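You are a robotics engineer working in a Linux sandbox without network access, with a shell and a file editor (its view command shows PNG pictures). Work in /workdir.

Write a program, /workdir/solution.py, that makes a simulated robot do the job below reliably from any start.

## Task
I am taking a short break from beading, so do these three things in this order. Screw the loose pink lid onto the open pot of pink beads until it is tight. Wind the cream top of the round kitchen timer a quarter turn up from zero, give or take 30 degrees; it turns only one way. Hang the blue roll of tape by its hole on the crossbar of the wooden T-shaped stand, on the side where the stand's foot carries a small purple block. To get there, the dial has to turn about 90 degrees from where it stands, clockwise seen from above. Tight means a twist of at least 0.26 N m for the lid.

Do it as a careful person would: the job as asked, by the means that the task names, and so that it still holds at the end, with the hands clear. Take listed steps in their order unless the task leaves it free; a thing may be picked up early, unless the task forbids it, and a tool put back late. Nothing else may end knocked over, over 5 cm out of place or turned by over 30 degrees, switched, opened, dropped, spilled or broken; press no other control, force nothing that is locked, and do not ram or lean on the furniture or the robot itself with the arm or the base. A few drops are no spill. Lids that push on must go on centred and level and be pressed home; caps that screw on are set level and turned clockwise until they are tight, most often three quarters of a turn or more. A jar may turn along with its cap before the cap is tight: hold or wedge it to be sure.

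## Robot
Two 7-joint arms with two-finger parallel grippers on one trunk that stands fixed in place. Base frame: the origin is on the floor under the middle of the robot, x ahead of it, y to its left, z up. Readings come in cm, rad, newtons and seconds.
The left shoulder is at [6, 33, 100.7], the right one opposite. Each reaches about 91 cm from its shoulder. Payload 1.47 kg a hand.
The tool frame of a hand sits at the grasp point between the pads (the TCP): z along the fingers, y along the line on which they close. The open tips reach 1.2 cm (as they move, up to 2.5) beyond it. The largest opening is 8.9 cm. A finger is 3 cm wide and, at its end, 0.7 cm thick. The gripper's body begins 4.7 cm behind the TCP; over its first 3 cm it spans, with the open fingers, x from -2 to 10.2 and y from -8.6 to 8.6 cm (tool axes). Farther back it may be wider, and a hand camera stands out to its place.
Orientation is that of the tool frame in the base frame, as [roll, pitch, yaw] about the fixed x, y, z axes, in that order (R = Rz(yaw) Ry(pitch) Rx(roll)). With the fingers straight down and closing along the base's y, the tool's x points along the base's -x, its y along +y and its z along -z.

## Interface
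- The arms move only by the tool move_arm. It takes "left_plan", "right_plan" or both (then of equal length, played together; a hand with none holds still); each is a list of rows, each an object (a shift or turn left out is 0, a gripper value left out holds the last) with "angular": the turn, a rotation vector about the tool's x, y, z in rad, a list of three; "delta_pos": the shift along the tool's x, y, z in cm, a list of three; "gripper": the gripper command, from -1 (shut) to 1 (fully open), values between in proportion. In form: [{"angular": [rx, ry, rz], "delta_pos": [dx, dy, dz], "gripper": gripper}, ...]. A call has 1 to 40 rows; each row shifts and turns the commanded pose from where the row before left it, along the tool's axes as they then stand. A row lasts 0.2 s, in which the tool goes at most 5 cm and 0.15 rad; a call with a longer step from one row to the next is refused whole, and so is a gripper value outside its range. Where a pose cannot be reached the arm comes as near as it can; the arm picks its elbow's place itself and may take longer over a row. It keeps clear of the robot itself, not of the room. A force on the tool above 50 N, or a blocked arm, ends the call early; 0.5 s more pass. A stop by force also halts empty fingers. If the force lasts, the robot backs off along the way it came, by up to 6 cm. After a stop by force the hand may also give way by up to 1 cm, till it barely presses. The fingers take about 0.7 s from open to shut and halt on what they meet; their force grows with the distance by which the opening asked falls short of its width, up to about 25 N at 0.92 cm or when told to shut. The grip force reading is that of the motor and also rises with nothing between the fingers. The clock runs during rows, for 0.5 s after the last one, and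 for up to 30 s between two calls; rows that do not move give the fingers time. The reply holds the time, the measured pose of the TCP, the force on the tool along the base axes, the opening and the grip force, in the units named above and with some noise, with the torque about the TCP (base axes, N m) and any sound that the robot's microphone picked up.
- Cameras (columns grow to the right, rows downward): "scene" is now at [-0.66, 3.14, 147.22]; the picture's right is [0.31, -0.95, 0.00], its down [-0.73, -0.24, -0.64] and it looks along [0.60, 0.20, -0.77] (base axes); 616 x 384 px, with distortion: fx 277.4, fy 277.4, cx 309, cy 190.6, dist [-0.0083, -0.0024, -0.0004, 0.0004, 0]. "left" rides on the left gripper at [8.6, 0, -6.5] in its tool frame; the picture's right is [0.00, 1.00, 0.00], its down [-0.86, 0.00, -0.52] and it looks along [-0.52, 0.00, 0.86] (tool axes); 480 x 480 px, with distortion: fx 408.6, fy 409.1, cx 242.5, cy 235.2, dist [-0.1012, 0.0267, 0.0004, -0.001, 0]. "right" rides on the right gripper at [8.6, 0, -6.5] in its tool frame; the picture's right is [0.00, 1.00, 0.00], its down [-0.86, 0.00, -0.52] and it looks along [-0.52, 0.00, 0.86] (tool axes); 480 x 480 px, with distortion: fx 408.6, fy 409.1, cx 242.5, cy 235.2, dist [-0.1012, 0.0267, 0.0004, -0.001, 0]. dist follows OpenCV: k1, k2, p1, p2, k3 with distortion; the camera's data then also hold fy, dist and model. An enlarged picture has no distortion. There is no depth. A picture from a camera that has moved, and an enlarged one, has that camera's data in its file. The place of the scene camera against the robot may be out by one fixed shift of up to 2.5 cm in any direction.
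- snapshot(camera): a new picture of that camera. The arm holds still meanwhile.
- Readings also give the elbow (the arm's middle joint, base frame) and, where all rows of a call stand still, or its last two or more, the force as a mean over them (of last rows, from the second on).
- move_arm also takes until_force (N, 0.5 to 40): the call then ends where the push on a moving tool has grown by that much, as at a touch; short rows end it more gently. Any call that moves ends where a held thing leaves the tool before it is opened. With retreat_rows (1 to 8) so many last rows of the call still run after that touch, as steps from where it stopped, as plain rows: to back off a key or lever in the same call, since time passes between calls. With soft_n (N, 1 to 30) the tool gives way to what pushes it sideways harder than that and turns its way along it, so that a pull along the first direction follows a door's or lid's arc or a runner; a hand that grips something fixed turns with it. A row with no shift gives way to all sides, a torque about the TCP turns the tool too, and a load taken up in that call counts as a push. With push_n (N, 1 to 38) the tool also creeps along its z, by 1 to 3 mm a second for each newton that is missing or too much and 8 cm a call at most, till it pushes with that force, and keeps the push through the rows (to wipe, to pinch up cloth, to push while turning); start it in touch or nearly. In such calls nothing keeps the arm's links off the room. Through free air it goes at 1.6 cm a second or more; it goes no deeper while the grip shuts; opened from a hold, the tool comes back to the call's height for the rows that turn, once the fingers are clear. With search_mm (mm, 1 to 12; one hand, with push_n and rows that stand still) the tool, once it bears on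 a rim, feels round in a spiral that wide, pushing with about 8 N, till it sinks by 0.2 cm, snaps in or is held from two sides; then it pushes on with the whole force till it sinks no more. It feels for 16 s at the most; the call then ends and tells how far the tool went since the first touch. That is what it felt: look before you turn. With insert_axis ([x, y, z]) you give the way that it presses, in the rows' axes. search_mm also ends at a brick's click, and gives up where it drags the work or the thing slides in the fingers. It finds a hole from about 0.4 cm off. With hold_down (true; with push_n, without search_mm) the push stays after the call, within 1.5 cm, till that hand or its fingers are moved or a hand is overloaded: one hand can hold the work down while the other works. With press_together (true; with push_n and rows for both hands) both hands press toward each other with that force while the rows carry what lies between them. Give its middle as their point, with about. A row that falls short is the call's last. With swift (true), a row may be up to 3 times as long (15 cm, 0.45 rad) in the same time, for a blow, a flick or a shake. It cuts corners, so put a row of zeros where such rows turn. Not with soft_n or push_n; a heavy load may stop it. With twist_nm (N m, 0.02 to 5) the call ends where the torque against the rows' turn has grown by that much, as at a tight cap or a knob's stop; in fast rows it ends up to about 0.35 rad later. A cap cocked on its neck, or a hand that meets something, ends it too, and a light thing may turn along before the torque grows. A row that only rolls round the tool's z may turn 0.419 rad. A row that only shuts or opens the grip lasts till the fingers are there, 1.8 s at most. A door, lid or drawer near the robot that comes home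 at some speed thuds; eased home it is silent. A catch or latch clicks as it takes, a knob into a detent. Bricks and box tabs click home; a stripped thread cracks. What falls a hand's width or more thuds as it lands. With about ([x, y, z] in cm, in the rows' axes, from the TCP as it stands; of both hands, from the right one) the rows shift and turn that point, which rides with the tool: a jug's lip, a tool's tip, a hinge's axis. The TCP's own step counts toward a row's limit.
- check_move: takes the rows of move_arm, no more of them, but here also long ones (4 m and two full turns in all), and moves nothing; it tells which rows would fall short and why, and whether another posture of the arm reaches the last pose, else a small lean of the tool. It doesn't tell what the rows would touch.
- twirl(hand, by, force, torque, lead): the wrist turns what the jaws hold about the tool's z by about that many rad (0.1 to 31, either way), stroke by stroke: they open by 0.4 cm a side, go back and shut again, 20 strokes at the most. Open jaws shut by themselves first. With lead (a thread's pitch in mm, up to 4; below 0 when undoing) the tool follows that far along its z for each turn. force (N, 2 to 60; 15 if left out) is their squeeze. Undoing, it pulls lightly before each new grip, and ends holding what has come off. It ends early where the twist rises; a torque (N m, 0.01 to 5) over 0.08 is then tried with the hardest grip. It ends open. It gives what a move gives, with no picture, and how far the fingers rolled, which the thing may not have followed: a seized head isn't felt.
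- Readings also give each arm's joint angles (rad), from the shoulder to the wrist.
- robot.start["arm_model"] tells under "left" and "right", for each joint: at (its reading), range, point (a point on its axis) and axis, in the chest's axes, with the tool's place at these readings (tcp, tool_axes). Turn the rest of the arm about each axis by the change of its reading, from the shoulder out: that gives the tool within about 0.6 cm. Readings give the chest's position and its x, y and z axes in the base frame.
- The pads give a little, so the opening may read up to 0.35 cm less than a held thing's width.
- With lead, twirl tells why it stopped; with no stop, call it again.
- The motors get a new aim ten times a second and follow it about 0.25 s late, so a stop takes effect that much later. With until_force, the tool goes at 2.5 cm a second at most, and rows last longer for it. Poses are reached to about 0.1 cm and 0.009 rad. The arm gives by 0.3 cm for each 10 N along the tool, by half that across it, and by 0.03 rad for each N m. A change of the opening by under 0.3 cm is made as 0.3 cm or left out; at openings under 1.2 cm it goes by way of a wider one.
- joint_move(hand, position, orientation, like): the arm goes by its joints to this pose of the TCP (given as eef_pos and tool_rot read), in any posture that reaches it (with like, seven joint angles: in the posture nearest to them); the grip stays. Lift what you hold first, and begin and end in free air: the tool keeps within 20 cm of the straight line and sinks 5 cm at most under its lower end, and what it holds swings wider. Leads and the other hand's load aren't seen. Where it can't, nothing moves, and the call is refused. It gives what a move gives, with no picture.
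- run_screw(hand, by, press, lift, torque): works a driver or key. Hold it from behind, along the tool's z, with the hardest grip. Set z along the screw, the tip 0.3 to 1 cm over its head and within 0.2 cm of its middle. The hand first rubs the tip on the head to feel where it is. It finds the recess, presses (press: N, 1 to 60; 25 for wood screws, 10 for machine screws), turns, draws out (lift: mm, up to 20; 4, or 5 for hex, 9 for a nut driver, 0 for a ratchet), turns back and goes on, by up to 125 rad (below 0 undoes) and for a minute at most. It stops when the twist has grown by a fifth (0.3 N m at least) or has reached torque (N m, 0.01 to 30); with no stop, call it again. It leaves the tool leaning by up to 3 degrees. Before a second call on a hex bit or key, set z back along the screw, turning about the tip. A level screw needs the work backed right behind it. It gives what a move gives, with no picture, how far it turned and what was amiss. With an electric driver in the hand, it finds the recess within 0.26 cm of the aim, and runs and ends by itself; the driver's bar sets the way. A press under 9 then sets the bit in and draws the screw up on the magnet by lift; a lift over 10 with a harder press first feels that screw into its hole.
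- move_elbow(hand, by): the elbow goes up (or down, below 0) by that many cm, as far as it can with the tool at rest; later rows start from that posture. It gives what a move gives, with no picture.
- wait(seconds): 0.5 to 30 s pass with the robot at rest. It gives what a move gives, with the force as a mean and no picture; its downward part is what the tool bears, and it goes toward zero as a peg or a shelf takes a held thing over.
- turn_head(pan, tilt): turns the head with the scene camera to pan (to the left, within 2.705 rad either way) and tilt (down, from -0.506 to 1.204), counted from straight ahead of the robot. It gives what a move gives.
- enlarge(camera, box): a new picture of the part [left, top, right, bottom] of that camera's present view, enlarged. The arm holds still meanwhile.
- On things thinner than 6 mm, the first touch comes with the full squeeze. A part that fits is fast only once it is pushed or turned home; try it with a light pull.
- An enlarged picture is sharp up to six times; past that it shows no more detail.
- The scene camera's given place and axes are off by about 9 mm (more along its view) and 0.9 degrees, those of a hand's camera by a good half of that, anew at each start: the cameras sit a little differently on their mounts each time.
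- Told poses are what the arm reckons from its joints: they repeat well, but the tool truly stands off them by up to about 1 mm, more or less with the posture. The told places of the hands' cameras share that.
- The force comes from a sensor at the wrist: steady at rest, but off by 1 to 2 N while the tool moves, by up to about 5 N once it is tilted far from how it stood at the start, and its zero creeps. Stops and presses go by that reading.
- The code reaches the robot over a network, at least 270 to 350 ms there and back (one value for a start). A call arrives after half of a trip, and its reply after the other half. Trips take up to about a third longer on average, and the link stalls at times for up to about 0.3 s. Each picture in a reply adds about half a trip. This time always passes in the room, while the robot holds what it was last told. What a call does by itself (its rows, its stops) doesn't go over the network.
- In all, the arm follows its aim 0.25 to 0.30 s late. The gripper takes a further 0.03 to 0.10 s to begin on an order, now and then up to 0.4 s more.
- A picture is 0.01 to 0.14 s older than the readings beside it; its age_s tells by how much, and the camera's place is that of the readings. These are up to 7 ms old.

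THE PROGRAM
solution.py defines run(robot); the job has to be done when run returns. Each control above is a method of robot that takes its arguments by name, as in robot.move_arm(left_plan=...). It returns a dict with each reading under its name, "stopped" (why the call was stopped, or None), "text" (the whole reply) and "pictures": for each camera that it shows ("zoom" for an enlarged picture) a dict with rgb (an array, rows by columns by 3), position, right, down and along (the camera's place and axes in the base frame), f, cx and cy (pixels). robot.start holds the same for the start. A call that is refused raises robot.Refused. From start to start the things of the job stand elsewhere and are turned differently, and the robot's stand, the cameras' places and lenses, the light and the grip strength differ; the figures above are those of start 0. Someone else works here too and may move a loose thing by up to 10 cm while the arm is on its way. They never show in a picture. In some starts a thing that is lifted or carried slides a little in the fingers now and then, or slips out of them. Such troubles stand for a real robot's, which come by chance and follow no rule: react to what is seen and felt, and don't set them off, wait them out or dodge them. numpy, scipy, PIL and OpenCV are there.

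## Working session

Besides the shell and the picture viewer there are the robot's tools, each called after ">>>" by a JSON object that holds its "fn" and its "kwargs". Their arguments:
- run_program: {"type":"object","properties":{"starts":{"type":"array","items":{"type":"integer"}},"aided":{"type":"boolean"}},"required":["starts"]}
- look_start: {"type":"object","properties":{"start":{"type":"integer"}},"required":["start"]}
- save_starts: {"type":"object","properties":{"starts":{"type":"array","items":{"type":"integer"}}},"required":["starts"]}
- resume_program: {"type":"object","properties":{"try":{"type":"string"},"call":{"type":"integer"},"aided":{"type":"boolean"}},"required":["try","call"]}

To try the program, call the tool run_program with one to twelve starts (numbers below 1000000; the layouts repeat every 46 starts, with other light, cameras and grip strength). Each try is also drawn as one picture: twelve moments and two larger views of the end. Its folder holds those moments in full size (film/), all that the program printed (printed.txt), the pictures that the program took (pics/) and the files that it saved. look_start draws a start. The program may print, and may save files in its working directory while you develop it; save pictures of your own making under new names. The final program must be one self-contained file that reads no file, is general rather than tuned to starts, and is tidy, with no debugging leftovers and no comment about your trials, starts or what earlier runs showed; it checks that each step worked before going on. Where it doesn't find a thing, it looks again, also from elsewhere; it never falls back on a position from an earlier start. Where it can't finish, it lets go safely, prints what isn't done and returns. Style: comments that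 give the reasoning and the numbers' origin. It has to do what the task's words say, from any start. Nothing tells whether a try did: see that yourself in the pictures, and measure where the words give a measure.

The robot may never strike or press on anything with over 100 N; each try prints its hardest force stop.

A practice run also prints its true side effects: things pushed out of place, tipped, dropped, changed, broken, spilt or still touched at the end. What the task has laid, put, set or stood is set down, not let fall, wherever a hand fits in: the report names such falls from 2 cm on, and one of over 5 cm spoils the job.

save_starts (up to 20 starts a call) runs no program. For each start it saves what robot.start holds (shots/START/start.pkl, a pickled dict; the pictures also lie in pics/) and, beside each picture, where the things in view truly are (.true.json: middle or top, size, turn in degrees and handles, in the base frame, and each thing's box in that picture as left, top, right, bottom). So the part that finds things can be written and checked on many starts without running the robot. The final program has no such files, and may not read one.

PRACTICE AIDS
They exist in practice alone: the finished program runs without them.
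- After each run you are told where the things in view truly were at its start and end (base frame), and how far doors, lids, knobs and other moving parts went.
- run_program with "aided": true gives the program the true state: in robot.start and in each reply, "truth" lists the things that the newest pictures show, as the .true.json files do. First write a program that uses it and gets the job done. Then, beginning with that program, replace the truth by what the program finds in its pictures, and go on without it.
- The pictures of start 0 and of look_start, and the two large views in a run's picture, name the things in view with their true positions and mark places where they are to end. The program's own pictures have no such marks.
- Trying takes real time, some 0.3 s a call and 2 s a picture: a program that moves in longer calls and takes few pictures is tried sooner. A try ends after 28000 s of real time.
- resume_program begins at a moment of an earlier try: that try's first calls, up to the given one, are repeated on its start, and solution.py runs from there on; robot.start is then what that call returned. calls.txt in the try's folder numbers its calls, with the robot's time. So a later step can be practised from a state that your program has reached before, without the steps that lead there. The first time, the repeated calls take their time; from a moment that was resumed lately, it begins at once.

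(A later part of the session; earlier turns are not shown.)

```bash
cd /workdir; wc -l src/*; cat build.sh; ls dev
```

```text
  143 src/a_geo.py
  276 src/b_arm.py
  497 src/c_vision.py
  115 src/d_body.py
  336 src/e_plans.py
  480 src/f_job.py
 1847 total
#!/bin/bash
# ./build.sh [files to put in place of the vision part / after it]
cd /workdir
if [ "$1" = stub ]; then cat src/a_geo.py src/b_arm.py dev/stub_eyes.py src/d_body.py src/e_plans.py src/f_job.py > solution.py
else cat src/a_geo.py src/b_arm.py src/c_vision.py src/d_body.py src/e_plans.py src/f_job.py "$@" > solution.py; fi
python3 -m py_compile solution.py && wc -l solution.py
base.py
e1.py
e2.py
e3.py
e4.py
e5.py
e6.py
e7.py
grid.py
h1.py
kin.py
lay.py
mock.py
sheet.py
spy.py
stub_eyes.py
sum.sh
t1.py
t2.py
t3.py
t4.py
t5.py
t6.py
tab.py
top.py
v1.py
v2.py
v3.py
v4.py
v5.py
v6.py
v7.py
v8.py
vis.py
x1.py
```

```bash
cd /workdir; cat src/a_geo.py src/b_arm.py
```

```text
"""Close the bead pot, wind the kitchen timer and hang up the roll of tape.

The head camera finds the things and the hand cameras measure them from close by, in both
cases by fitting a model of the thing to the picture.  Grasps are chosen by playing many
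candidate routes through a model of the arm and keeping the one with the most room.
Lengths are in cm, angles in rad, and a pose is a 4 x 4 matrix in the base frame.
"""
import itertools
import math
from dataclasses import dataclass, replace

import cv2
import numpy as np
from scipy import ndimage, optimize
from scipy.spatial.transform import Rotation

DEG = math.pi / 180
UP = np.array([0.0, 0.0, 1.0])

# Sizes of the things, as measured on them.  Heights count from the table top.
TABLE = 75.0
POT_RADIUS, POT_HEIGHT = 2.6, 6.0
LID_RADIUS, LID_HEIGHT = 2.45, 1.2
LID_LOOSE, LID_TIGHT = 5.4, 5.1           # the lid's lower edge: set on the neck, screwed home
TIMER_RADIUS, TIMER_BASE, TIMER_HEIGHT = 3.1, 3.4, 6.2
TAPE_RADIUS, TAPE_HOLE, TAPE_WIDTH = 5.6, 3.8, 2.5
FOOT_RADIUS, FOOT_HEIGHT = 5.0, 1.3
POST_RADIUS, POST_HEIGHT = 1.0, 20.3
BAR_RADIUS, BAR_REACH, BAR_HEIGHT = 0.6, 8.5, 17.2

FULL_GAP = 8.9
FINGER_WIDTH = 3.0


class Unfinished(Exception):
    """An attempt at a step has failed; the message says how."""


# --------------------------------------------------------------------------- geometry
# All helpers take single values or stacks of them, so that candidates go through at once.

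def vec(x, y, z):
    return np.stack(np.broadcast_arrays(x, y, z), -1).astype(float)


def level(heading):
    """The level unit vector that points along a heading."""
    return vec(np.cos(heading), np.sin(heading), 0)


def heading_of(v):
    return np.arctan2(v[..., 1], v[..., 0])


def length(v):
    return np.linalg.norm(v, axis=-1)


def unit(v):
    return v / np.maximum(length(v), 1e-9)[..., None]


def shift(v):
    v = np.asarray(v, float)
    T = np.tile(np.eye(4), v.shape[:-1] + (1, 1))
    T[..., :3, 3] = v
    return T


def turn(rotvec):
    w = np.asarray(rotvec, float)
    T = shift(np.zeros_like(w))
    T[..., :3, :3] = Rotation.from_rotvec(w.reshape(-1, 3)).as_matrix().reshape(w.shape + (3,))
    return T


def rotvec_of(T):
    R = T[..., :3, :3]
    return Rotation.from_matrix(R.reshape(-1, 3, 3)).as_rotvec().reshape(R.shape[:-1])


def inverse(T):
    return np.linalg.inv(T)


def origin(T):
    return T[..., :3, 3]


def carry(T, points):
    """Points given in the frame T, in the base frame."""
    return points @ np.swapaxes(T[..., :3, :3], -1, -2) + origin(T)[..., None, :]


def backed(T, distance):
    return T @ shift(vec(0, 0, -np.asarray(distance)))


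def raised(T, height):
    return shift(vec(0, 0, height)) @ T


def swung(T, centre, angle):
    """T turned about the vertical through centre, anticlockwise seen from above."""
    return shift(centre) @ turn(vec(0, 0, angle)) @ shift(-centre) @ T


def hand_pose(point, heading, lean=0.0, reach=0.0):
    """A tool pose with point lying reach beyond the TCP.

    The camera's side of the hand faces along heading.  At lean 0 the fingers point down; a
    positive lean tips the hand over to the camera's side, about the line on which it closes.
    """
    tipped = turn(vec(0, lean, 0)) @ np.diag([1.0, -1.0, -1.0, 1.0])
    return backed(shift(point) @ turn(vec(0, 0, heading)) @ tipped, reach)


def between(A, B, fraction):
    """The pose part of the way from A to B, along a straight line and the shortest turn."""
    T = A @ turn(fraction * rotvec_of(inverse(A) @ B))
    T[..., :3, 3] = origin(A) + fraction * (origin(B) - origin(A))
    return T


def steps_needed(A, B, step, angle):
    far = np.max(length(origin(B) - origin(A))) / step
    return max(1, math.ceil(max(far, np.max(length(rotvec_of(inverse(A) @ B))) / angle)))


def route_of(*poses):
    """Stacks of poses, one for each waypoint, as an array [candidate, waypoint, 4, 4]."""
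    return np.stack(np.broadcast_arrays(*poses), -3).reshape(-1, len(poses), 4, 4)


def options(*choices):
    """Every combination of the choices, as one array for each of them."""
    return [np.array(column) for column in zip(*itertools.product(*choices))]


def ring(radius, height, count):
    return radius * level(np.arange(count) * 2 * math.pi / count) + height * UP


# --------------------------------------------------------------------------- the arm

def tip_reach(gap):
    """How far the finger tips stand beyond the TCP: 1.2 cm when open, 2.5 cm near shut.

    Each finger swings on a 5.5 cm link that stands 3.55 cm outward when the hand is open.
    """
    outward = 3.55 - (FULL_GAP - gap) / 2
    return 1.2 + math.sqrt(5.5 ** 2 - outward ** 2) - math.sqrt(5.5 ** 2 - 3.55 ** 2)


FINGER_BALLS, LINK_BALLS = 18, 9      # the first and the last of an arm's balls


def hand_balls(gap):
    """Balls (x, y, z, radius) in the tool frame that cover the hand, the fingers first."""
    tip, side = tip_reach(gap), gap / 2
    balls = [(x, s * (side + thick), tip - back, 0.7) for s in (1, -1) for x in (-0.9, 0, 0.9)
             for back, thick in ((0.6, 0.35), (1.7, 0.65), (2.9, 0.65))]
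    for s in (1, -1):
        balls += [(x, s * (side + out), tip - back, 1.0) for x in (-0.7, 0.7)
                  for back, out in ((4.5, 1.0), (6.0, 2.4), (7.6, 3.9))]  # the finger's links
        balls += [(0, s * 2.8, -7.3, 2.7), (0, s * 2.1, -10.5, 3.4), (0, s * 1.5, -14.0, 4.1)]
    balls += [(0, 0, -7.3, 2.7), (0, -1, -17.5, 4.7), (0, 0, -21.5, 4.7), (0, 0, -25.5, 4.9)]
    balls += [(9.2, 0, -8.65, 2.3), (6.0, 0, -11.0, 1.9), (-4.1, 0, -10.0, 2.3)]  # camera, mounts
    return np.array(balls)


class Arm:
    """Kinematics and bulk of one arm, for stacks of postures."""

    def __init__(self, start, side):
        model = start["arm_model"][side]
        chest = shift(start["chest position"])
        chest[:3, :3] = np.array(start["chest axes"]).T
        self.at = np.array(model["at"])
        self.low, self.high = np.array(model["range"]).T
        self.points = carry(chest, np.array(model["point"]))
        self.axes = unit(np.array(model["axis"]) @ chest[:3, :3].T)
        self.tool = chest @ shift(model["tcp"]) @ turn(
            Rotation.from_matrix(np.array(model["tool_axes"]).T).as_rotvec())
        self.twists = np.zeros((7, 4, 4))
        self.twists[:, :3, :3] = np.cross(np.eye(3), self.axes[:, None])
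        self.twists[:, :3, 3] = np.cross(self.points, self.axes)
        self.shoulder, _, upper, elbow, wrist = self.points[:5]
        corner = wrist - (wrist - elbow) @ self.axes[4] * self.axes[4]
        self.upper_arm = np.array([(self.shoulder + upper) / 2, upper, elbow])
        self.forearm = corner + np.linspace(0, 1, 6)[:, None] * (wrist - corner)

    def links(self, q):
        """How each link has moved from the model's posture, [posture, link, 4, 4]."""
        d = (q - self.at)[..., None, None]
        T = np.eye(4) + np.sin(d) * self.twists + (1 - np.cos(d)) * (self.twists @ self.twists)
        for i in range(1, 7):
            T[:, i] = T[:, i - 1] @ T[:, i]
        return T

    def pose(self, q):
        return self.links(q)[:, 6] @ self.tool

    def solve(self, q, goal, rounds):
        """Postures at goal by the least joint motion from q, which is how the robot follows
        rows too, and whether each got there."""
        for remaining in range(rounds, -1, -1):
            T = self.links(q)
            tool = T[:, 6] @ self.tool
            # 30 cm, a link's length, weighs as much as 1 rad.
            error = np.concatenate([(origin(goal) - origin(tool)) / 30,
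                                    rotvec_of(goal @ inverse(tool))], -1)
            arrived = length(error) < 0.004
            if not remaining or arrived.all():
                return q, arrived
            axes = np.einsum("nijk,ik->nij", T[..., :3, :3], self.axes)
            points = np.einsum("nijk,ik->nij", T[..., :3, :3], self.points) + origin(T)
            Jt = np.concatenate([np.cross(axes, origin(tool)[:, None] - points) / 30, axes], -1)
            normal = np.swapaxes(Jt, 1, 2) @ Jt + 1e-3 * np.eye(6)
            step = (Jt @ np.linalg.solve(normal, error[..., None]))[..., 0]
            step /= np.maximum(1, np.abs(step).max(-1, keepdims=True) / 0.5)
            q = np.clip(q + step, self.low, self.high)

    def seeds(self, goal):
        """Elbow-up postures from which to solve for goal: the wrist bent either way and the
        elbow swung to either side, with the last joint turned to suit."""
        toward = (origin(backed(goal, 25.0)) - self.shoulder) * (1, 1, 0)
        pan = heading_of(toward) * np.sign(self.axes[0, 2])
        shapes = np.array([[0, 0.3, 0, 1.7, 0, 1.3, 0], [0, 0.5, 0, 1.4, 0, -0.7, 0],
                           [0.4, 0.5, -0.6, 1.8, 1.2, 1.2, 0], [-0.4, 0.5, 0.6, 1.8, -1.2, 1.2, 0],
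                           [0.4, 0.5, -0.6, 1.8, -1.2, 1.2, 0], [-0.4, 0.5, 0.6, 1.8, 1.2, 1.2, 0]])
        q = np.repeat(shapes[None], len(goal), 0)
        q[..., 0] += pan[:, None]
        q = q.reshape(-1, 7)
        rest = inverse(self.pose(q)) @ np.repeat(goal, len(shapes), 0)
        roll = np.arctan2(rest[:, 1, 0] - rest[:, 0, 1], rest[:, 0, 0] + rest[:, 1, 1])
        q[:, 6] = roll * np.sign(self.axes[6] @ self.tool[:3, 2])
        return np.clip(q, self.low, self.high), np.repeat(np.arange(len(goal)), len(shapes))

    def slack(self, q):
        """How far a posture is from a joint's stop, a stretched elbow (which is straight at
        0.4 rad) or a straight wrist, where small moves of the tool need large ones of joints."""
        stops = np.minimum(q - self.low, self.high - q).min(-1)
        return np.minimum(np.minimum(stops, q[:, 3] - 0.45), np.abs(q[:, 5]))

    def balls(self, q, in_tool):
        """Centres and radii of the balls in_tool and of those that cover the links."""
        T = self.links(q)
        centres = [carry(T[:, 6] @ self.tool, in_tool[:, :3]),
                   carry(T[:, 3], self.forearm), carry(T[:, 2], self.upper_arm)]
        radii = np.r_[in_tool[:, 3], 6.0, 6.0, 6.0, 6.0, 6.5, 7.0, 7.0, 7.0, 7.0]
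        return np.concatenate(centres, 1), radii


# --------------------------------------------------------------------------- planning

def to_segment(points, a, b):
    along = np.clip((points - a) @ (b - a) / ((b - a) @ (b - a)), 0, 1)
    return length(points - a - along[..., None] * (b - a))


def to_column(points, centre, radius, height):
    """Distance to a cylinder that stands on the table."""
    side = length(points[..., :2] - centre[:2]) - radius
    top = points[..., 2] - TABLE - height
    return np.hypot(np.maximum(side, 0), np.maximum(top, 0)) + np.minimum(np.maximum(side, top), 0)


COLUMNS = {"pot": [(POT_RADIUS, LID_LOOSE + LID_HEIGHT)], "lid": [(LID_RADIUS, LID_HEIGHT)],
           "timer": [(TIMER_RADIUS, TIMER_HEIGHT)], "tape": [(TAPE_RADIUS, TAPE_WIDTH)],
           "stand": [(FOOT_RADIUS, FOOT_HEIGHT + 1.0), (POST_RADIUS, POST_HEIGHT)],
           "hung tape": [(TAPE_RADIUS - 1.0, BAR_HEIGHT + 2.5)]}


@dataclass
class Room:
    """What a hand has to keep clear of.  Each thing's frame lies in the middle of its foot;
    the stand's x axis points along the half of the bar that is to take the tape."""
    things: dict
    table: object = None
    other_arm: tuple = None
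    doubt: float = 0.0       # by how much the things' places may be off

    def without(self, *names):
        kept = {name: T for name, T in self.things.items() if name not in names}
        return replace(self, things=kept)

    def to_things(self, centres):
        nearest = np.full(centres.shape[:-1], 99.0)
        for name, T in self.things.items():
            for radius, height in COLUMNS[name]:
                lifted = height + max(0.0, T[2, 3] - TABLE) + radius * length(T[:2, 2])
                nearest = np.minimum(nearest, to_column(centres, origin(T), radius, lifted))
        if "stand" in self.things:
            ends = carry(self.things["stand"], vec((-8.0, 8.0), 0, BAR_HEIGHT))
            nearest = np.minimum(nearest, to_segment(centres, *ends) - BAR_RADIUS - 0.1)
        return nearest - self.doubt

    def clearance(self, centres, radii):
        """The least gap between each posture's balls and anything known."""
        nearest = self.to_things(centres)
        # Trunk and head fit within 15 cm of the robot's middle; each arm stands on a column.
        nearest = np.minimum(nearest, length(centres[..., :2]) - 15.0)
        to_columns = to_column(np.abs(centres[:, :-LINK_BALLS]), vec(6, 33, 0), 10.0, 34.0)
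        nearest[:, :-LINK_BALLS] = np.minimum(nearest[:, :-LINK_BALLS], to_columns)
        if self.other_arm is not None:
            for centre, radius in zip(*self.other_arm):
                nearest = np.minimum(nearest, length(centres - centre) - radius)
        # The table's height is known exactly, so the hand may work close to it; the links,
        # whose shape is only roughly known, keep farther off everything.
        above = centres[..., 2] - TABLE + 1.5
        above[:, :FINGER_BALLS] += 1.5
        gaps = np.minimum(nearest, above) - radii
        gaps[:, -LINK_BALLS:] -= 1.5
        return gaps.min(-1)

    def crowding(self, centres, radii):
        """How deep each posture dips toward clutter.  Its height is not known, so this is a
        cost and not a bar; trays, tubs and jars on a work table are mostly under 7 cm."""
        if self.table is None:
            return np.zeros(len(centres))
        top = np.maximum(centres[..., 2] - TABLE - 7.0, 0)
        gap = np.hypot(self.table.to_clutter(centres), top) - radii
        return np.maximum(1.0 - gap[:, FINGER_BALLS:].min(-1), 0)


def play(arm, q, routes, room, balls):
    """Follow routes from the postures q.  Gives a penalty for each, infinite where the arm
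    can't follow or would touch something, and the postures at their ends."""
    # An elbow in its usual place, high over the line to the hand, is safest and nearest.
    unusual = 0.5 * q[:, 2] ** 2 + 0.05 * q[:, 4] ** 2
    q, count = q.copy(), len(q)
    room_left, slack, crowding = np.full(count, 99.0), np.full(count, 9.0), np.zeros(count)
    live = np.arange(count)
    for leg in range(routes.shape[1]):
        A, B = routes[:, max(leg - 1, 0)], routes[:, leg]
        steps = steps_needed(A[live], B[live], 2.5, 0.2)
        for fraction in np.arange(1, steps + 1) / steps:
            q[live], arrived = arm.solve(q[live], between(A[live], B[live], fraction), 4)
            bulk = arm.balls(q[live], balls)
            room_left[live] = np.minimum(room_left[live], room.clearance(*bulk))
            crowding[live] = np.maximum(crowding[live], room.crowding(*bulk))
            slack[live] = np.minimum(slack[live], arm.slack(q[live]))
            live = live[arrived & (room_left[live] > 0.4) & (slack[live] > 0.12)]
            if not len(live):
                return np.full(count, np.inf), q
    penalty = np.full(count, np.inf)
    penalty[live] = (np.maximum(3.0 - room_left, 0) ** 2 + 0.5 * crowding + unusual
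                     + 20 * np.maximum(0.5 - slack, 0) ** 2)[live]
    return penalty, q


def postures(arm, goals):
    """The distinct postures that reach each of goals, and which goal each belongs to."""
    q, which = arm.seeds(goals)
    q, arrived = arm.solve(q, goals[which], 25)
    q, which = q[arrived], which[arrived]
    _, first = np.unique(np.c_[which, np.round(q / 0.7)], axis=0, return_index=True)
    return q[first], which[first]


def rate(arm, routes, room, balls):
    """For each route the least penalty with which it can be run, and the posture to start in."""
    penalty, start = np.full(len(routes), np.inf), np.zeros((len(routes), 7))
    q, which = postures(arm, routes[:, 0])
    if len(q):
        played, _ = play(arm, q, routes[which], room, balls)
        for i in np.argsort(-played):
            penalty[which[i]], start[which[i]] = played[i], q[i]
    return penalty, start


def joint_path(arm, q0, q1, room, balls):
    """Postures through which straight joint moves lead from q0 to q1 with room to spare.

    Two trees of postures grow from the ends until they meet; then corners are cut.
    """
    ends, radii = arm.balls(np.array([q0, q1]), balls)
    end_room, end_lowest = room.clearance(ends, radii), (ends[..., 2] - radii).min(-1)

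    def free(a, b):
        q = np.linspace(a, b, math.ceil(np.abs(b - a).max() / 0.04) + 1)
        centres, _ = arm.balls(q, balls)
        # Away from its ends, the path keeps 4 cm from known things and 14 cm over the table.
        away = length(centres[:, None] - ends).max(-1)
        needed = np.minimum((end_room - 0.3 + 0.1 * away).min(-1), 4.0)
        floor = np.minimum((end_lowest - 1.0 + 0.25 * away).min(-1), TABLE + 14.0)
        return ((room.clearance(centres, radii) > needed).all()
                and ((centres[..., 2] - radii).min(-1) > floor).all()
                and centres[..., 0].min() > -20.0 and np.abs(centres[..., 1]).max() < 82.0)

    def lineage(tree, i):
        return [tree[i][0]] + (lineage(tree, tree[i][1]) if i else [])

    if free(q0, q1):
        return [q1]
    random, trees = np.random.default_rng(0), ([(q0, 0)], [(q1, 0)])
    for attempt in range(1200):
        grown, other = trees[attempt % 2], trees[1 - attempt % 2]
        aim = q0 + random.random(7) * (q1 - q0) + random.normal(0, 0.25 + attempt / 1500, 7)
        aim[1] -= 0.4 * random.random()  # a raised shoulder is the likeliest way over things
        aim = np.clip(aim, arm.low + 0.1, arm.high - 0.1)
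        i = int(np.argmin([length(q - aim) for q, _ in grown]))
        new = grown[i][0] + (aim - grown[i][0]) * min(1.0, 0.7 / length(aim - grown[i][0]))
        if not free(grown[i][0], new):
            continue
        grown.append((new, i))
        j = int(np.argmin([length(q - new) for q, _ in other]))
        if free(new, other[j][0]):
            rest = lineage(grown, len(grown) - 1)[::-1] + lineage(other, j)
            rest, path = rest[::-1] if attempt % 2 else rest, []
            while len(rest) > 1:
                rest = rest[next((k for k in range(len(rest) - 1, 1, -1)
                                  if free(rest[0], rest[k])), 1):]
                path.append(rest[0])
            return path
    raise Unfinished("found no free way for the arm")
```

```bash
cd /workdir; cat src/c_vision.py
```

```text
# --------------------------------------------------------------------------- seeing
# Each thing is modelled as a few cylinders of one colour.  It is found where that colour
# drops all along the model's outline, and measured by fitting the outline to those drops.

@dataclass
class Cylinder:
    radius: float
    low: float
    high: float
    edge: str = "outside"     # or the "bore" that one looks through, or the "mouth" of a hole
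    lying: bool = False       # along the thing's x axis at the bar's height, not along its z


# The sizes are those of the coloured parts, allowing for their rounded edges.
FOOT, POST = Cylinder(4.92, 0.1, FOOT_HEIGHT), Cylinder(0.9, 6.0, 19.8)
MODELS = {
    "lid": ("pink", [Cylinder(2.46, 0.12, 1.22)]),
    "pot": ("pink", [Cylinder(2.45, 4.82, 5.0), Cylinder(2.15, 4.82, 5.0, "bore")]),   # its collar
    "beads": ("pink", [Cylinder(2.2, 0.3, 2.4)]),
    "closed pot": ("pink", [Cylinder(2.47, 4.82, LID_TIGHT + 1.35)]),
    "timer": ("cream", [Cylinder(3.06, 3.6, 5.58)]),          # its top, up to the dome
    "tape": ("blue", [Cylinder(TAPE_RADIUS, 0, TAPE_WIDTH), Cylinder(4.1, 0, TAPE_WIDTH, "mouth")]),
    "stand": ("wood", [FOOT, POST, Cylinder(BAR_RADIUS, -BAR_REACH, BAR_REACH, lying=True)]),
    "post": ("wood", [FOOT, POST]),
}
PLAIN_TOPS = ("lid", "closed pot", "timer")

# Hue and its spread in degrees, and the saturation that the things show at the least.
TINTS = {"pink": (333, 26, 0.35), "blue": (222, 28, 0.4), "wood": (35, 22, 0.3),
         "purple": (300, 22, 0.35)}


def outline(name, eye, count):
    """Points round the model's cylinders as seen from eye, in the thing's frame: where each
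    lies, the way the edge runs, the way out of the colour, and whether it is on the outline."""
    columns = []
    for part in MODELS[name][1]:
        T = shift(BAR_HEIGHT * UP) @ turn(vec(0, math.pi / 2, 0)) if part.lying else np.eye(4)
        seen_from = carry(inverse(T), eye[:, None])
        facing = np.arccos(np.minimum(part.radius / length(seen_from[..., :2]), 1))
        around = np.linspace(-math.pi, math.pi, round(count * part.radius / 2.5), endpoint=False)
        radial, sees_wall = level(heading_of(seen_from) + around), np.abs(around) < facing
        pieces = []
        for z, up in ((part.low, -1), (part.high, 1)):
            # A rim is on the outline where just one of its wall and its end face is in sight.
            sees_end = (seen_from[..., 2] - z) * up > 0
            shown = {"outside": sees_end ^ sees_wall, "bore": sees_end == sees_wall,
                     "mouth": sees_end}[part.edge]
            out = radial + up * UP if part.edge == "outside" else -radial
            pieces.append((part.radius * radial + z * UP, np.cross(UP, radial), out, shown))
        if part.edge == "outside":
            rows = round(count * (part.high - part.low) / 20)
            z = np.linspace(part.low, part.high, 2 * rows + 1)[1::2, None]
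            for side in (1, -1):
                radial = level(heading_of(seen_from) + side * facing)
                pieces.append((part.radius * radial + z * UP, UP, radial, facing > 0))
        for points, along, out, shown in pieces:
            along, out = (np.broadcast_to(v, points.shape) @ T[:3, :3].T for v in (along, out))
            columns.append((carry(T, points), along, out, np.broadcast_to(shown, out.shape[:-1])))
    return [np.concatenate(column, 1) for column in zip(*columns)]


class View:
    """A picture with its camera.  mount corrects the camera's told pose, in its own frame."""

    def __init__(self, picture, camera, mount):
        self.camera = camera
        self.told = shift(picture["position"])
        self.told[:3, :3] = np.array([picture[axis] for axis in ("right", "down", "along")]).T
        self.pose = self.told @ mount
        self.focal = np.array([picture["f"], picture.get("fy", picture["f"])])
        self.centre = np.array([picture["cx"], picture["cy"]])
        self.distortion = picture.get("dist", np.zeros(5))
        self.size = np.array(picture["rgb"].shape[1::-1])

        # Most of a picture is grey table, which shows the camera's colour cast.
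        self.rgb = cv2.GaussianBlur(picture["rgb"].astype(np.float32), (0, 0), 0.7)
        clipped = self.rgb > 240
        grey = self.rgb[::4, ::4].reshape(-1, 3)
        grey = grey[(np.ptp(grey, axis=1) < 0.25 * grey.max(1)) & (grey.min(1) > 40)]
        if len(grey) > 500:
            self.rgb /= np.median(grey / grey[:, 1:2], 0)

        # Glare clips red first, which makes pink look lilac.  In pink, red exceeds green by
        # 2.4 times as much as blue does, so it can be restored.
        red, green, blue = np.moveaxis(self.rgb, 2, 0)
        np.maximum(red, green + 2.4 * (blue - green), out=red, where=clipped[..., 0])
        self.glare = clipped.all(2).astype(np.float32)
        self.hue, saturation, value = cv2.split(cv2.cvtColor(self.rgb, cv2.COLOR_RGB2HSV))
        self.chroma = saturation * value
        self.saturation = self.chroma / (value + 12)    # the colour of dark pixels is mostly grain
        self.tints = {}

    def tint(self, colour):
        """How strongly each pixel shows a colour: 1 or more higher on the thing than beside it."""
        if colour not in self.tints and colour == "cream":
            # Too pale to tell by its hue, but a third brighter than the table, or clipped white.
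            light = np.log(self.rgb[..., 1] + 10)
            table = np.median(light)
            light = (light - table) / np.clip(0.8 * (math.log(265) - table), 0.1, 0.3)
            pale = np.clip((0.42 - self.saturation) / 0.15, 0, 1)
            self.tints[colour] = np.minimum(light, pale * light)
        elif colour not in self.tints:
            hue, spread, least = TINTS[colour]
            off = ((self.hue - hue + 180) % 360 - 180) / spread
            self.tints[colour] = self.saturation / least * np.maximum(1 - off ** 4, 0)
        return self.tints[colour]

    def project(self, points):
        """The pixels at which points appear, and the pixels per cm there."""
        local = (points - origin(self.pose)) @ self.pose[:3, :3]
        depth = np.maximum(local[..., 2], 0.1)
        x, y = np.clip(local[..., 0] / depth, -2, 2), np.clip(local[..., 1] / depth, -2, 2)
        k1, k2, p1, p2, _ = self.distortion
        r2 = x * x + y * y
        scale = 1 + k1 * r2 + k2 * r2 * r2 + 2 * (p1 * y + p2 * x)
        bent = np.stack([x * scale + p2 * r2, y * scale + p1 * r2], -1)
        return bent * self.focal + self.centre, self.focal[0] / depth

    def shows(self, pixels):
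        return ((pixels > 2) & (pixels < self.size - 3)).all(-1)

    def colour_at(self, colour, points):
        """Whether each of points is in the picture and has that colour."""
        pixels, _ = self.project(points)
        return self.shows(pixels) & (sample(self.tint(colour), pixels) > 0.5)

    def trace(self, name, frames, count):
        """The model's outline for each of frames: its points in the thing's frame, their pixels,
        outward normals and pixels per cm, and which of them count."""
        eye = carry(inverse(frames), origin(self.pose)[None])[:, 0]
        points, along, out, shown = outline(name, eye, count)
        pixels, scale = self.project(carry(frames, points))
        along, out = (self.project(carry(frames, points + 0.02 * v))[0] - pixels
                      for v in (along, out))
        normals = unit(along[..., ::-1] * (1, -1))
        normals *= np.sign((normals * out).sum(-1, keepdims=True))
        return points, pixels, normals, scale, shown

    def scores(self, name, frames, margin):
        """For each of frames, the mean drop of the colour within margin cm of the outline."""
        tint, scores = self.tint(MODELS[name][0]), []
        for first in range(0, len(frames), 1000):
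            _, pixels, normals, scale, shown = self.trace(name, frames[first:first + 1000], 12)
            step = normals * np.maximum(margin * scale, 1.5)[..., None]
            *inner, outer = (sample(tint, pixels + k * step) for k in (-1, -1 / 3, 1 / 3, 1))
            # The greatest of three, or the pot's thin collar would slip between the samples.
            drop = np.clip(np.max(inner, 0) - outer, -1, 1)
            scores.append((drop * (shown & self.shows(pixels))).sum(-1) / shown.sum(-1))
        return np.concatenate(scores)

    def edges(self, name, frame, reach):
        """Look for the colour's steepest drop within reach cm of each point of the outline.
        Gives the points that have one, their normals and the drops' pixels, and how many points
        could have had one."""
        points, pixels, normals, scale, shown = (a[0] for a in self.trace(name, frame[None], 60))
        keep = shown & self.shows(pixels)
        points, pixels, normals, scale = points[keep], pixels[keep], normals[keep], scale[keep]
        colour = MODELS[name][0]

        def across(image, offsets):
            return sample(image, pixels[:, None] + offsets[..., None] * normals[:, None])

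        offsets = np.maximum(reach * scale, 2.0)[:, None] * np.linspace(-1, 1, 41)
        drop = across(self.tint(colour), offsets - 1.5) - across(self.tint(colour), offsets + 1.5)
        rows, best = np.arange(len(points)), np.argmax(drop * np.hamming(81)[20:61], 1)
        found = (drop[rows, best] > 0.22) & (best > 0) & (best < 40)

        # The edge lies halfway down the drop, taken in a measure that blur mixes in proportion.
        offsets = offsets[rows, best, None] + np.linspace(-2.5, 2.5, 11)
        slope = across(self.rgb[..., 1] if colour == "cream" else self.chroma, offsets)
        inside = (slope - slope[:, -1:]) / np.maximum(slope[:, :1] - slope[:, -1:], 1)
        offset = offsets[:, 0] + 0.5 * (np.clip(inside, 0, 1).sum(1) - 0.5)
        pixels = pixels + offset[:, None] * normals
        return points[found], normals[found], pixels[found], max(len(rows), 0.6 * shown.sum())


def sample(image, pixels):
    return ndimage.map_coordinates(image, [pixels[..., 1], pixels[..., 0]], order=1, mode="nearest")


@dataclass
class Sighting:
    name: str
    views: list
    frame: np.ndarray
    freedom: tuple           # by about how much it may be off: shifts and turns in its own frame
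    share: float = 0.0       # of its outline that was found in the pictures


FIXED = (0, 0, 0, 0, 0, 0)


def on_table(name, doubt):
    """The freedom of a thing that stands on the table, seen with that doubt about its height."""
    return 5, 5, doubt, 0, 0, 1 if name == "stand" else 0


def fit(sightings, mount=np.eye(4), mount_freedom=FIXED, reach=0.8):
    """Fit the sightings' frames to their views, and with mount_freedom also the camera's mount,
    which is returned."""
    starts = [sighting.frame for sighting in sightings] + [mount]
    spreads = np.array([sighting.freedom for sighting in sightings] + [mount_freedom], float)
    looks = [(sighting, view) for sighting in sightings for view in sighting.views]

    def place(x):
        amounts = np.zeros_like(spreads)
        amounts[spreads > 0] = x * spreads[spreads > 0]
        *frames, placed = starts @ shift(amounts[:, :3]) @ turn(amounts[:, 3:])
        for sighting, frame in zip(sightings, frames):
            sighting.frame = frame
        if any(mount_freedom):
            for _, view in looks:
                view.pose = view.told @ placed
        return placed

    def misses():
        for (sighting, view), (points, normals, pixels, _) in zip(looks, edges):
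            seen, scale = view.project(carry(sighting.frame, points))
            # An edge is good to half a pixel, and the models to 0.03 cm.
            yield ((seen - pixels) * normals).sum(-1) / np.hypot(0.5, 0.03 * scale)

    def cost(x):
        # Stray edges count little, and neighbours err alike, so that ten count as one.
        place(x)
        off = np.concatenate(list(misses())) / tolerance
        return np.r_[np.sign(off) * tolerance * np.sqrt(np.log1p(off ** 2) / 10), x]

    x = np.zeros(np.count_nonzero(spreads))
    for within in (reach, reach, reach / 2, 0.2, 0.15):
        place(x)
        edges = [view.edges(sighting.name, sighting.frame, within) for sighting, view in looks]
        tolerance = max(1.5, 8 * within)
        x = optimize.least_squares(cost, x, max_nfev=12).x
    mount = place(x)
    for sighting in sightings:
        sighting.share = 0.0
    for (sighting, view), off, (*_, possible) in zip(looks, misses(), edges):
        share = (np.abs(off) < 2.5).sum() / possible
        if sighting.name in PLAIN_TOPS:     # tells them from a ring or a heap of like size
            colour, (part,) = MODELS[sighting.name]
            top = np.r_[ring(0.8, part.high, 6), ring(1.7, part.high, 12)]
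            top = carry(sighting.frame, top)
            glaring = sample(view.glare, view.project(top)[0]) > 0.5
            share *= (view.colour_at(colour, top) | glaring).mean()
        sighting.share += share / len(sighting.views)
    return mount


def best_of(view, name, frames, freedom, margin=0.5):
    """The best fit of a model from the likeliest of frames."""
    scores, sightings = view.scores(name, frames, margin), []
    for _ in range(2):
        frame = frames[np.argmax(scores)]
        sightings.append(Sighting(name, [view], frame, freedom))
        fit(sightings[-1:], reach=max(0.8, 1.5 * margin))
        if sightings[-1].share > 0.8:
            break
        scores[length(origin(frames) - origin(frame)) < 1.2] = -1
    return max(sightings, key=lambda sighting: sighting.share)


def grid(frame, span, step):
    x, y = options(*[np.arange(-span, span + 0.01, step)] * 2)
    return shift(vec(x, y, 0)) @ frame


def measure(view, name, guess, span, doubt):
    """The best sighting of a thing on the table within span cm of guess."""
    frames = grid(shift(origin(guess) * (1, 1, 0) + TABLE * UP), span, 0.6)
    if name == "stand":
        post = frames[np.argmax(view.scores("post", frames, 0.5))]
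        frames = grid(post, 0.8, 0.4)[:, None] @ turn(vec(0, 0, np.arange(0, 180, 3) * DEG))
    sighting = best_of(view, name, frames.reshape(-1, 4, 4), on_table(name, doubt))
    sighting.frame = grounded(sighting.frame)
    if name == "tape" and sighting.share < 0.62:
        fallen = measure_fallen(view, guess)
        if fallen.share > sighting.share + 0.15:
            return fallen
    return sighting


def measure_fallen(view, guess):
    """The best sighting of a roll of tape that leans on something or stands on its rim."""
    if guess[2, 2] < math.cos(5 * DEG):
        frames = grid(guess, 2.4, 0.6)
    else:
        tilt, heading = options(np.array([10, 25, 60, 75, 90]) * DEG, np.arange(0, 360, 20) * DEG)
        poses = raised(turn(vec(0, 0, heading)) @ turn(vec(0, tilt, 0)), TAPE_RADIUS * np.sin(tilt))
        frames = grid(grounded(shift(origin(guess))), 7.2, 1.2)[:, None] @ poses
    sighting = best_of(view, "tape", frames.reshape(-1, 4, 4), (2, 2, 2, 0.3, 0.3, 0), margin=0.9)
    # Its distance is the least sure, so it is slid along the line of sight onto the table.
    frame, eye = sighting.frame, origin(view.pose)
    height = TABLE + TAPE_RADIUS * length(frame[:2, 2]) - TAPE_WIDTH * min(frame[2, 2], 0)
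    frame[:3, 3] = eye + (origin(frame) - eye) * (eye[2] - height) / (eye[2] - frame[2, 3])
    return sighting


def grounded(frame):
    return raised(frame, TABLE - frame[2, 3])


def facing_purple(view, stand):
    """The stand's frame with its x axis to the side of the purple block; None if that's hidden."""
    spots = np.concatenate([ring(r, FOOT_HEIGHT + 0.5, 60) for r in np.arange(1.5, 4.8, 0.4)])
    along = spots[view.colour_at("purple", carry(stand, spots)), 0]
    if len(along) < 6 or abs(along.mean()) < 1.0:
        return None
    return stand @ turn(vec(0, 0, math.pi * (along.mean() < 0)))


class Table:
    """A map of the table top where the hands work: what is bare, and where other things lie."""
    CELL, CORNER, SHAPE = 0.25, np.array([15.0, -55.0]), (360, 440)

    def __init__(self, views, things):
        rows, columns = np.indices(self.SHAPE) * self.CELL + self.CORNER[:, None, None]
        points = vec(rows, columns, TABLE)
        marked = np.ones(self.SHAPE, bool)
        for view in views:      # the later ones are sharper
            pixels, scale = view.project(points)
            shown = view.shows(pixels)
            marked[shown] = sample(self.marks(view, np.median(scale[shown])), pixels[shown]) > 0.5

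        # The job's things are followed one by one, so the map leaves them out.
        eye, own = origin(views[0].pose), np.zeros(self.SHAPE, bool)
        for height in np.arange(0, POST_HEIGHT, 1.0):
            sight_line = points + (eye - points) * height / (eye[2] - TABLE)
            own |= Room(things).to_things(sight_line) < 1.3
        patches, _ = ndimage.label(ndimage.binary_opening(own | ~marked, iterations=5))
        bare = patches == np.argmax(np.bincount(patches[own & (patches > 0)]))
        hull = cv2.convexHull(np.argwhere(bare)[:, ::-1].astype(np.int32))
        top = cv2.fillConvexPoly(np.zeros(self.SHAPE, np.uint8), hull, 1) > 0
        top = ndimage.binary_erosion(top, iterations=8)      # its edge is no clutter
        self.from_clutter = ndimage.distance_transform_edt(bare | ~top) * self.CELL
        self.from_unusable = ndimage.distance_transform_edt(bare) * self.CELL

    @staticmethod
    def marks(view, scale):
        """Pixels that stand out from the table, whose shades and shadows change gently."""
        logs = np.log(view.rgb + 10)
        fine = cv2.GaussianBlur(logs, (0, 0), 0.08 * scale)
        detail = fine - cv2.GaussianBlur(logs, (0, 0), 0.6 * scale)
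        coloured = (np.ptp(detail, axis=2) > 0.07) | (view.saturation > 0.3)
        return (coloured | (np.abs(detail[..., 1]) > 0.09)).astype(np.float32)

    def lookup(self, distances, points):
        cells = np.clip((points[..., :2] - self.CORNER) / self.CELL, 0, np.array(self.SHAPE) - 1)
        return distances[cells[..., 0].astype(int), cells[..., 1].astype(int)]

    def to_clutter(self, points):
        return self.lookup(self.from_clutter, points)

    def to_unusable(self, points):
        """The distance to clutter or to the table's edge."""
        return self.lookup(self.from_unusable, points)


class Eyes:
    """The three cameras.  Each gives frames in the middle of a thing's foot, or None."""
    # How far the cameras may sit from their told poses: the robot's own figures.
    HAND_MOUNT = (0.35, 0.35, 0.6, 0.01, 0.01, 0.01)
    HEAD_MOUNT = (1.5, 1.5, 2.0, 0.015, 0.015, 0.015)
    # A thing in full view shows nine tenths of its outline; a look-alike shows a third.
    SURE, ENOUGH = 0.72, 0.42

    def __init__(self, body):
        self.body = body
        self.mounts = {camera: np.eye(4) for camera in ("scene", "left", "right")}
        self.doubts = {"scene": 2.5, "left": 0.7, "right": 0.7}   # of heights, until calibrated
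        self.ruled_out = []      # names and places at which a close look found nothing

    def snapshot(self, camera):
        picture = self.body.call("snapshot", camera=camera)["pictures"][camera]
        return View(picture, camera, self.mounts[camera])

    def enlarged(self, overview, point, radius):
        middle, scale = overview.project(point)
        half = np.minimum(radius * scale * overview.size / overview.size[1], overview.size / 2)
        middle = np.clip(middle, half, overview.size - half)
        box = np.r_[middle - half, middle + half].astype(int).tolist()
        picture = self.body.call("enlarge", camera=overview.camera, box=box)["pictures"]["zoom"]
        return View(picture, overview.camera, self.mounts[overview.camera])

    def inspect(self, overview, name, guess, span):
        """The sighting of a thing in an enlargement of the place where it is thought to be."""
        height, radius = {"stand": (10, 17), "tape": (3, 14)}.get(name, (2, 11))
        view = self.enlarged(overview, origin(guess) + height * UP, radius)
        return measure(view, name, guess, span, self.doubts[view.camera])

    def search(self, overview, name, last_seen):
        """Look closer where the thing last was, and then at the table's likeliest places."""
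        places = shift(vec(*options(np.arange(20, 98), np.arange(-66, 67)), TABLE))
        places = places[overview.shows(overview.project(origin(places))[0])]
        scores = overview.scores({"pot": "beads", "stand": "post"}.get(name, name), places, 0.7)
        best, guess = None, last_seen
        for _ in range(5):
            if guess is None:
                guess = places[np.argmax(scores)]
                scores[length(origin(places) - origin(guess)) < 5] = -1
            sighting, guess = self.inspect(overview, name, guess, 3.6), None
            if sighting.share > self.SURE:
                return sighting
            if not any(name == other and length(place - origin(sighting.frame)) < 3
                       for other, place in self.ruled_out):
                best = max(best or sighting, sighting, key=lambda sighting: sighting.share)
        return best if best and best.share > self.ENOUGH else None

    def close_up(self, side, name, guess):
        """The sighting by the hand's camera within 11 cm of guess: as far as it may have been
        moved."""
        sighting = measure(self.snapshot(side), name, guess, 11.0, self.doubts[side])
        if sighting.share > 0.55 or name == "stand" and sighting.share > self.ENOUGH:
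            return sighting
        self.ruled_out.append((name, origin(guess)))
        return None

    def calibrate(self, side, name, views, guess):
        """Find how the hand's camera sits from several views of a thing; gives its frame."""
        sighting = Sighting(name, views, guess, on_table(name, 0))
        mount = fit([sighting], np.eye(4), self.HAND_MOUNT, reach=1.5)
        if sighting.share < 0.82:
            raise Unfinished(f"the views of the {name} do not agree")
        self.mounts[side], self.doubts[side] = mount, 0.12
        return sighting.frame

    def align_head(self, things):
        """Find how the head's camera sits, from the lid and the tape, which the hands have
        measured, and from the stand, whose height tells the camera's shift from its turn."""
        overview = self.snapshot("scene")
        sightings = [self.inspect(overview, name, things[name], 6.6)
                     for name in ("lid", "tape", "stand")]
        *flat, stand = sightings
        errors = [origin(sighting.frame) - origin(things[sighting.name]) for sighting in flat]
        if length(errors[0] - errors[1]) > 3.5 or min(s.share for s in sightings) < 0.3:
            raise Unfinished("head and hands do not agree on where things are")
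        back = shift(-np.mean(errors, 0))
        for sighting in flat:
            sighting.frame, sighting.freedom = things[sighting.name], (0.1, 0.1, 0, 0, 0, 0)
        stand.frame, stand.freedom = back @ stand.frame, on_table("stand", 0)
        mount = fit(sightings, inverse(overview.told) @ back @ overview.pose, self.HEAD_MOUNT, 2.0)
        if min(sighting.share for sighting in sightings) < 0.5:
            raise Unfinished("head and hands do not agree on where things are")
        self.mounts["scene"], self.doubts["scene"] = mount, 0.3

    def table(self, things):
        overview = self.snapshot("scene")
        parts = [self.enlarged(overview, vec(x, y, TABLE), 19.0)
                 for x, y in itertools.product((74, 45), (22, -28))]
        return Table([overview] + parts, things)

    def held(self, view, name, guess, tips):
        """The sighting of a thing in the hand.  It is taken to lie as it was grasped, unless it
        fits better after a slide and a tip about the line between the pads, by one of tips."""
        still = Sighting(name, [view], guess, (0.2, 0.2, 0.02, 0.005, 0.005, 0))
        fit([still], reach=0.4)
        if still.share > {"lid": 0.85, "tape": 0.68}[name]:     # the fingers hide the rest
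            return still
        tool = self.body.pose(view.camera)
        x, z, angle = options(*[np.arange(-1.5, 1.6, 0.5)] * 2, tips)
        frames = tool @ shift(vec(x, 0, z)) @ turn(vec(0, angle, 0)) @ inverse(tool) @ guess
        slid = best_of(view, name, frames, (1, 1, 1, 0.3, 0.3, 0), margin=0.35)
        return slid if slid.share > still.share + 0.08 else still

    def lid_and_pot(self, lid_guess, pot_guess):
        """The held lid and the pot from one picture, in which the camera's errors cancel."""
        view = self.snapshot("right")
        lid = self.held(view, "lid", lid_guess, np.arange(-24, 25, 8) * DEG)
        if lid.share < 0.55:
            raise Unfinished("the lid is not seen in the hand")
        pot = measure(view, "pot", pot_guess, 6.0, 0.05)
        return lid.frame, pot.frame if pot.share > 0.55 else None

    def tape_in_hand(self, guess):
        tape = self.held(self.snapshot("left"), "tape", guess, np.arange(-40, 41, 5) * DEG)
        return tape.frame if tape.share > self.ENOUGH else guess

    def stand_moved(self, stand):
        """A quick look, for while something is held: a new sighting only if the old one fails."""
        view = self.enlarged(self.snapshot("scene"), origin(stand) + 10 * UP, 20)
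        unmoved = Sighting("stand", [view], stand, on_table("stand", 0.3))
        fit([unmoved])
        if unmoved.share > self.ENOUGH and length(origin(unmoved.frame) - origin(stand)) < 1.5:
            return None
        sighting = measure(view, "stand", stand, 11.0, 0.3)
        return sighting if sighting.share > 0.55 else None

    def tape_hangs(self, stand):
        """Whether the head sees the tape hang from the right half of the bar."""
        view = self.enlarged(self.snapshot("scene"), origin(stand) + 12 * UP, 17)
        along, askew = options(np.arange(2.0, 8.2, 0.4), np.arange(-48, 49, 6) * DEG)
        frames = (stand @ shift(vec(along, 0, BAR_HEIGHT + BAR_RADIUS - TAPE_HOLE))
                  @ turn(vec(0, 0, askew)) @ turn(vec(0, math.pi / 2, 0))
                  @ shift(-TAPE_WIDTH / 2 * UP))
        # The bar and the tape's own rim hide up to half of its outline; a bare bar gives none.
        return best_of(view, "tape", frames, (0.3, 0.3, 0.3, 0.1, 0.1, 0)).share > 0.3
```

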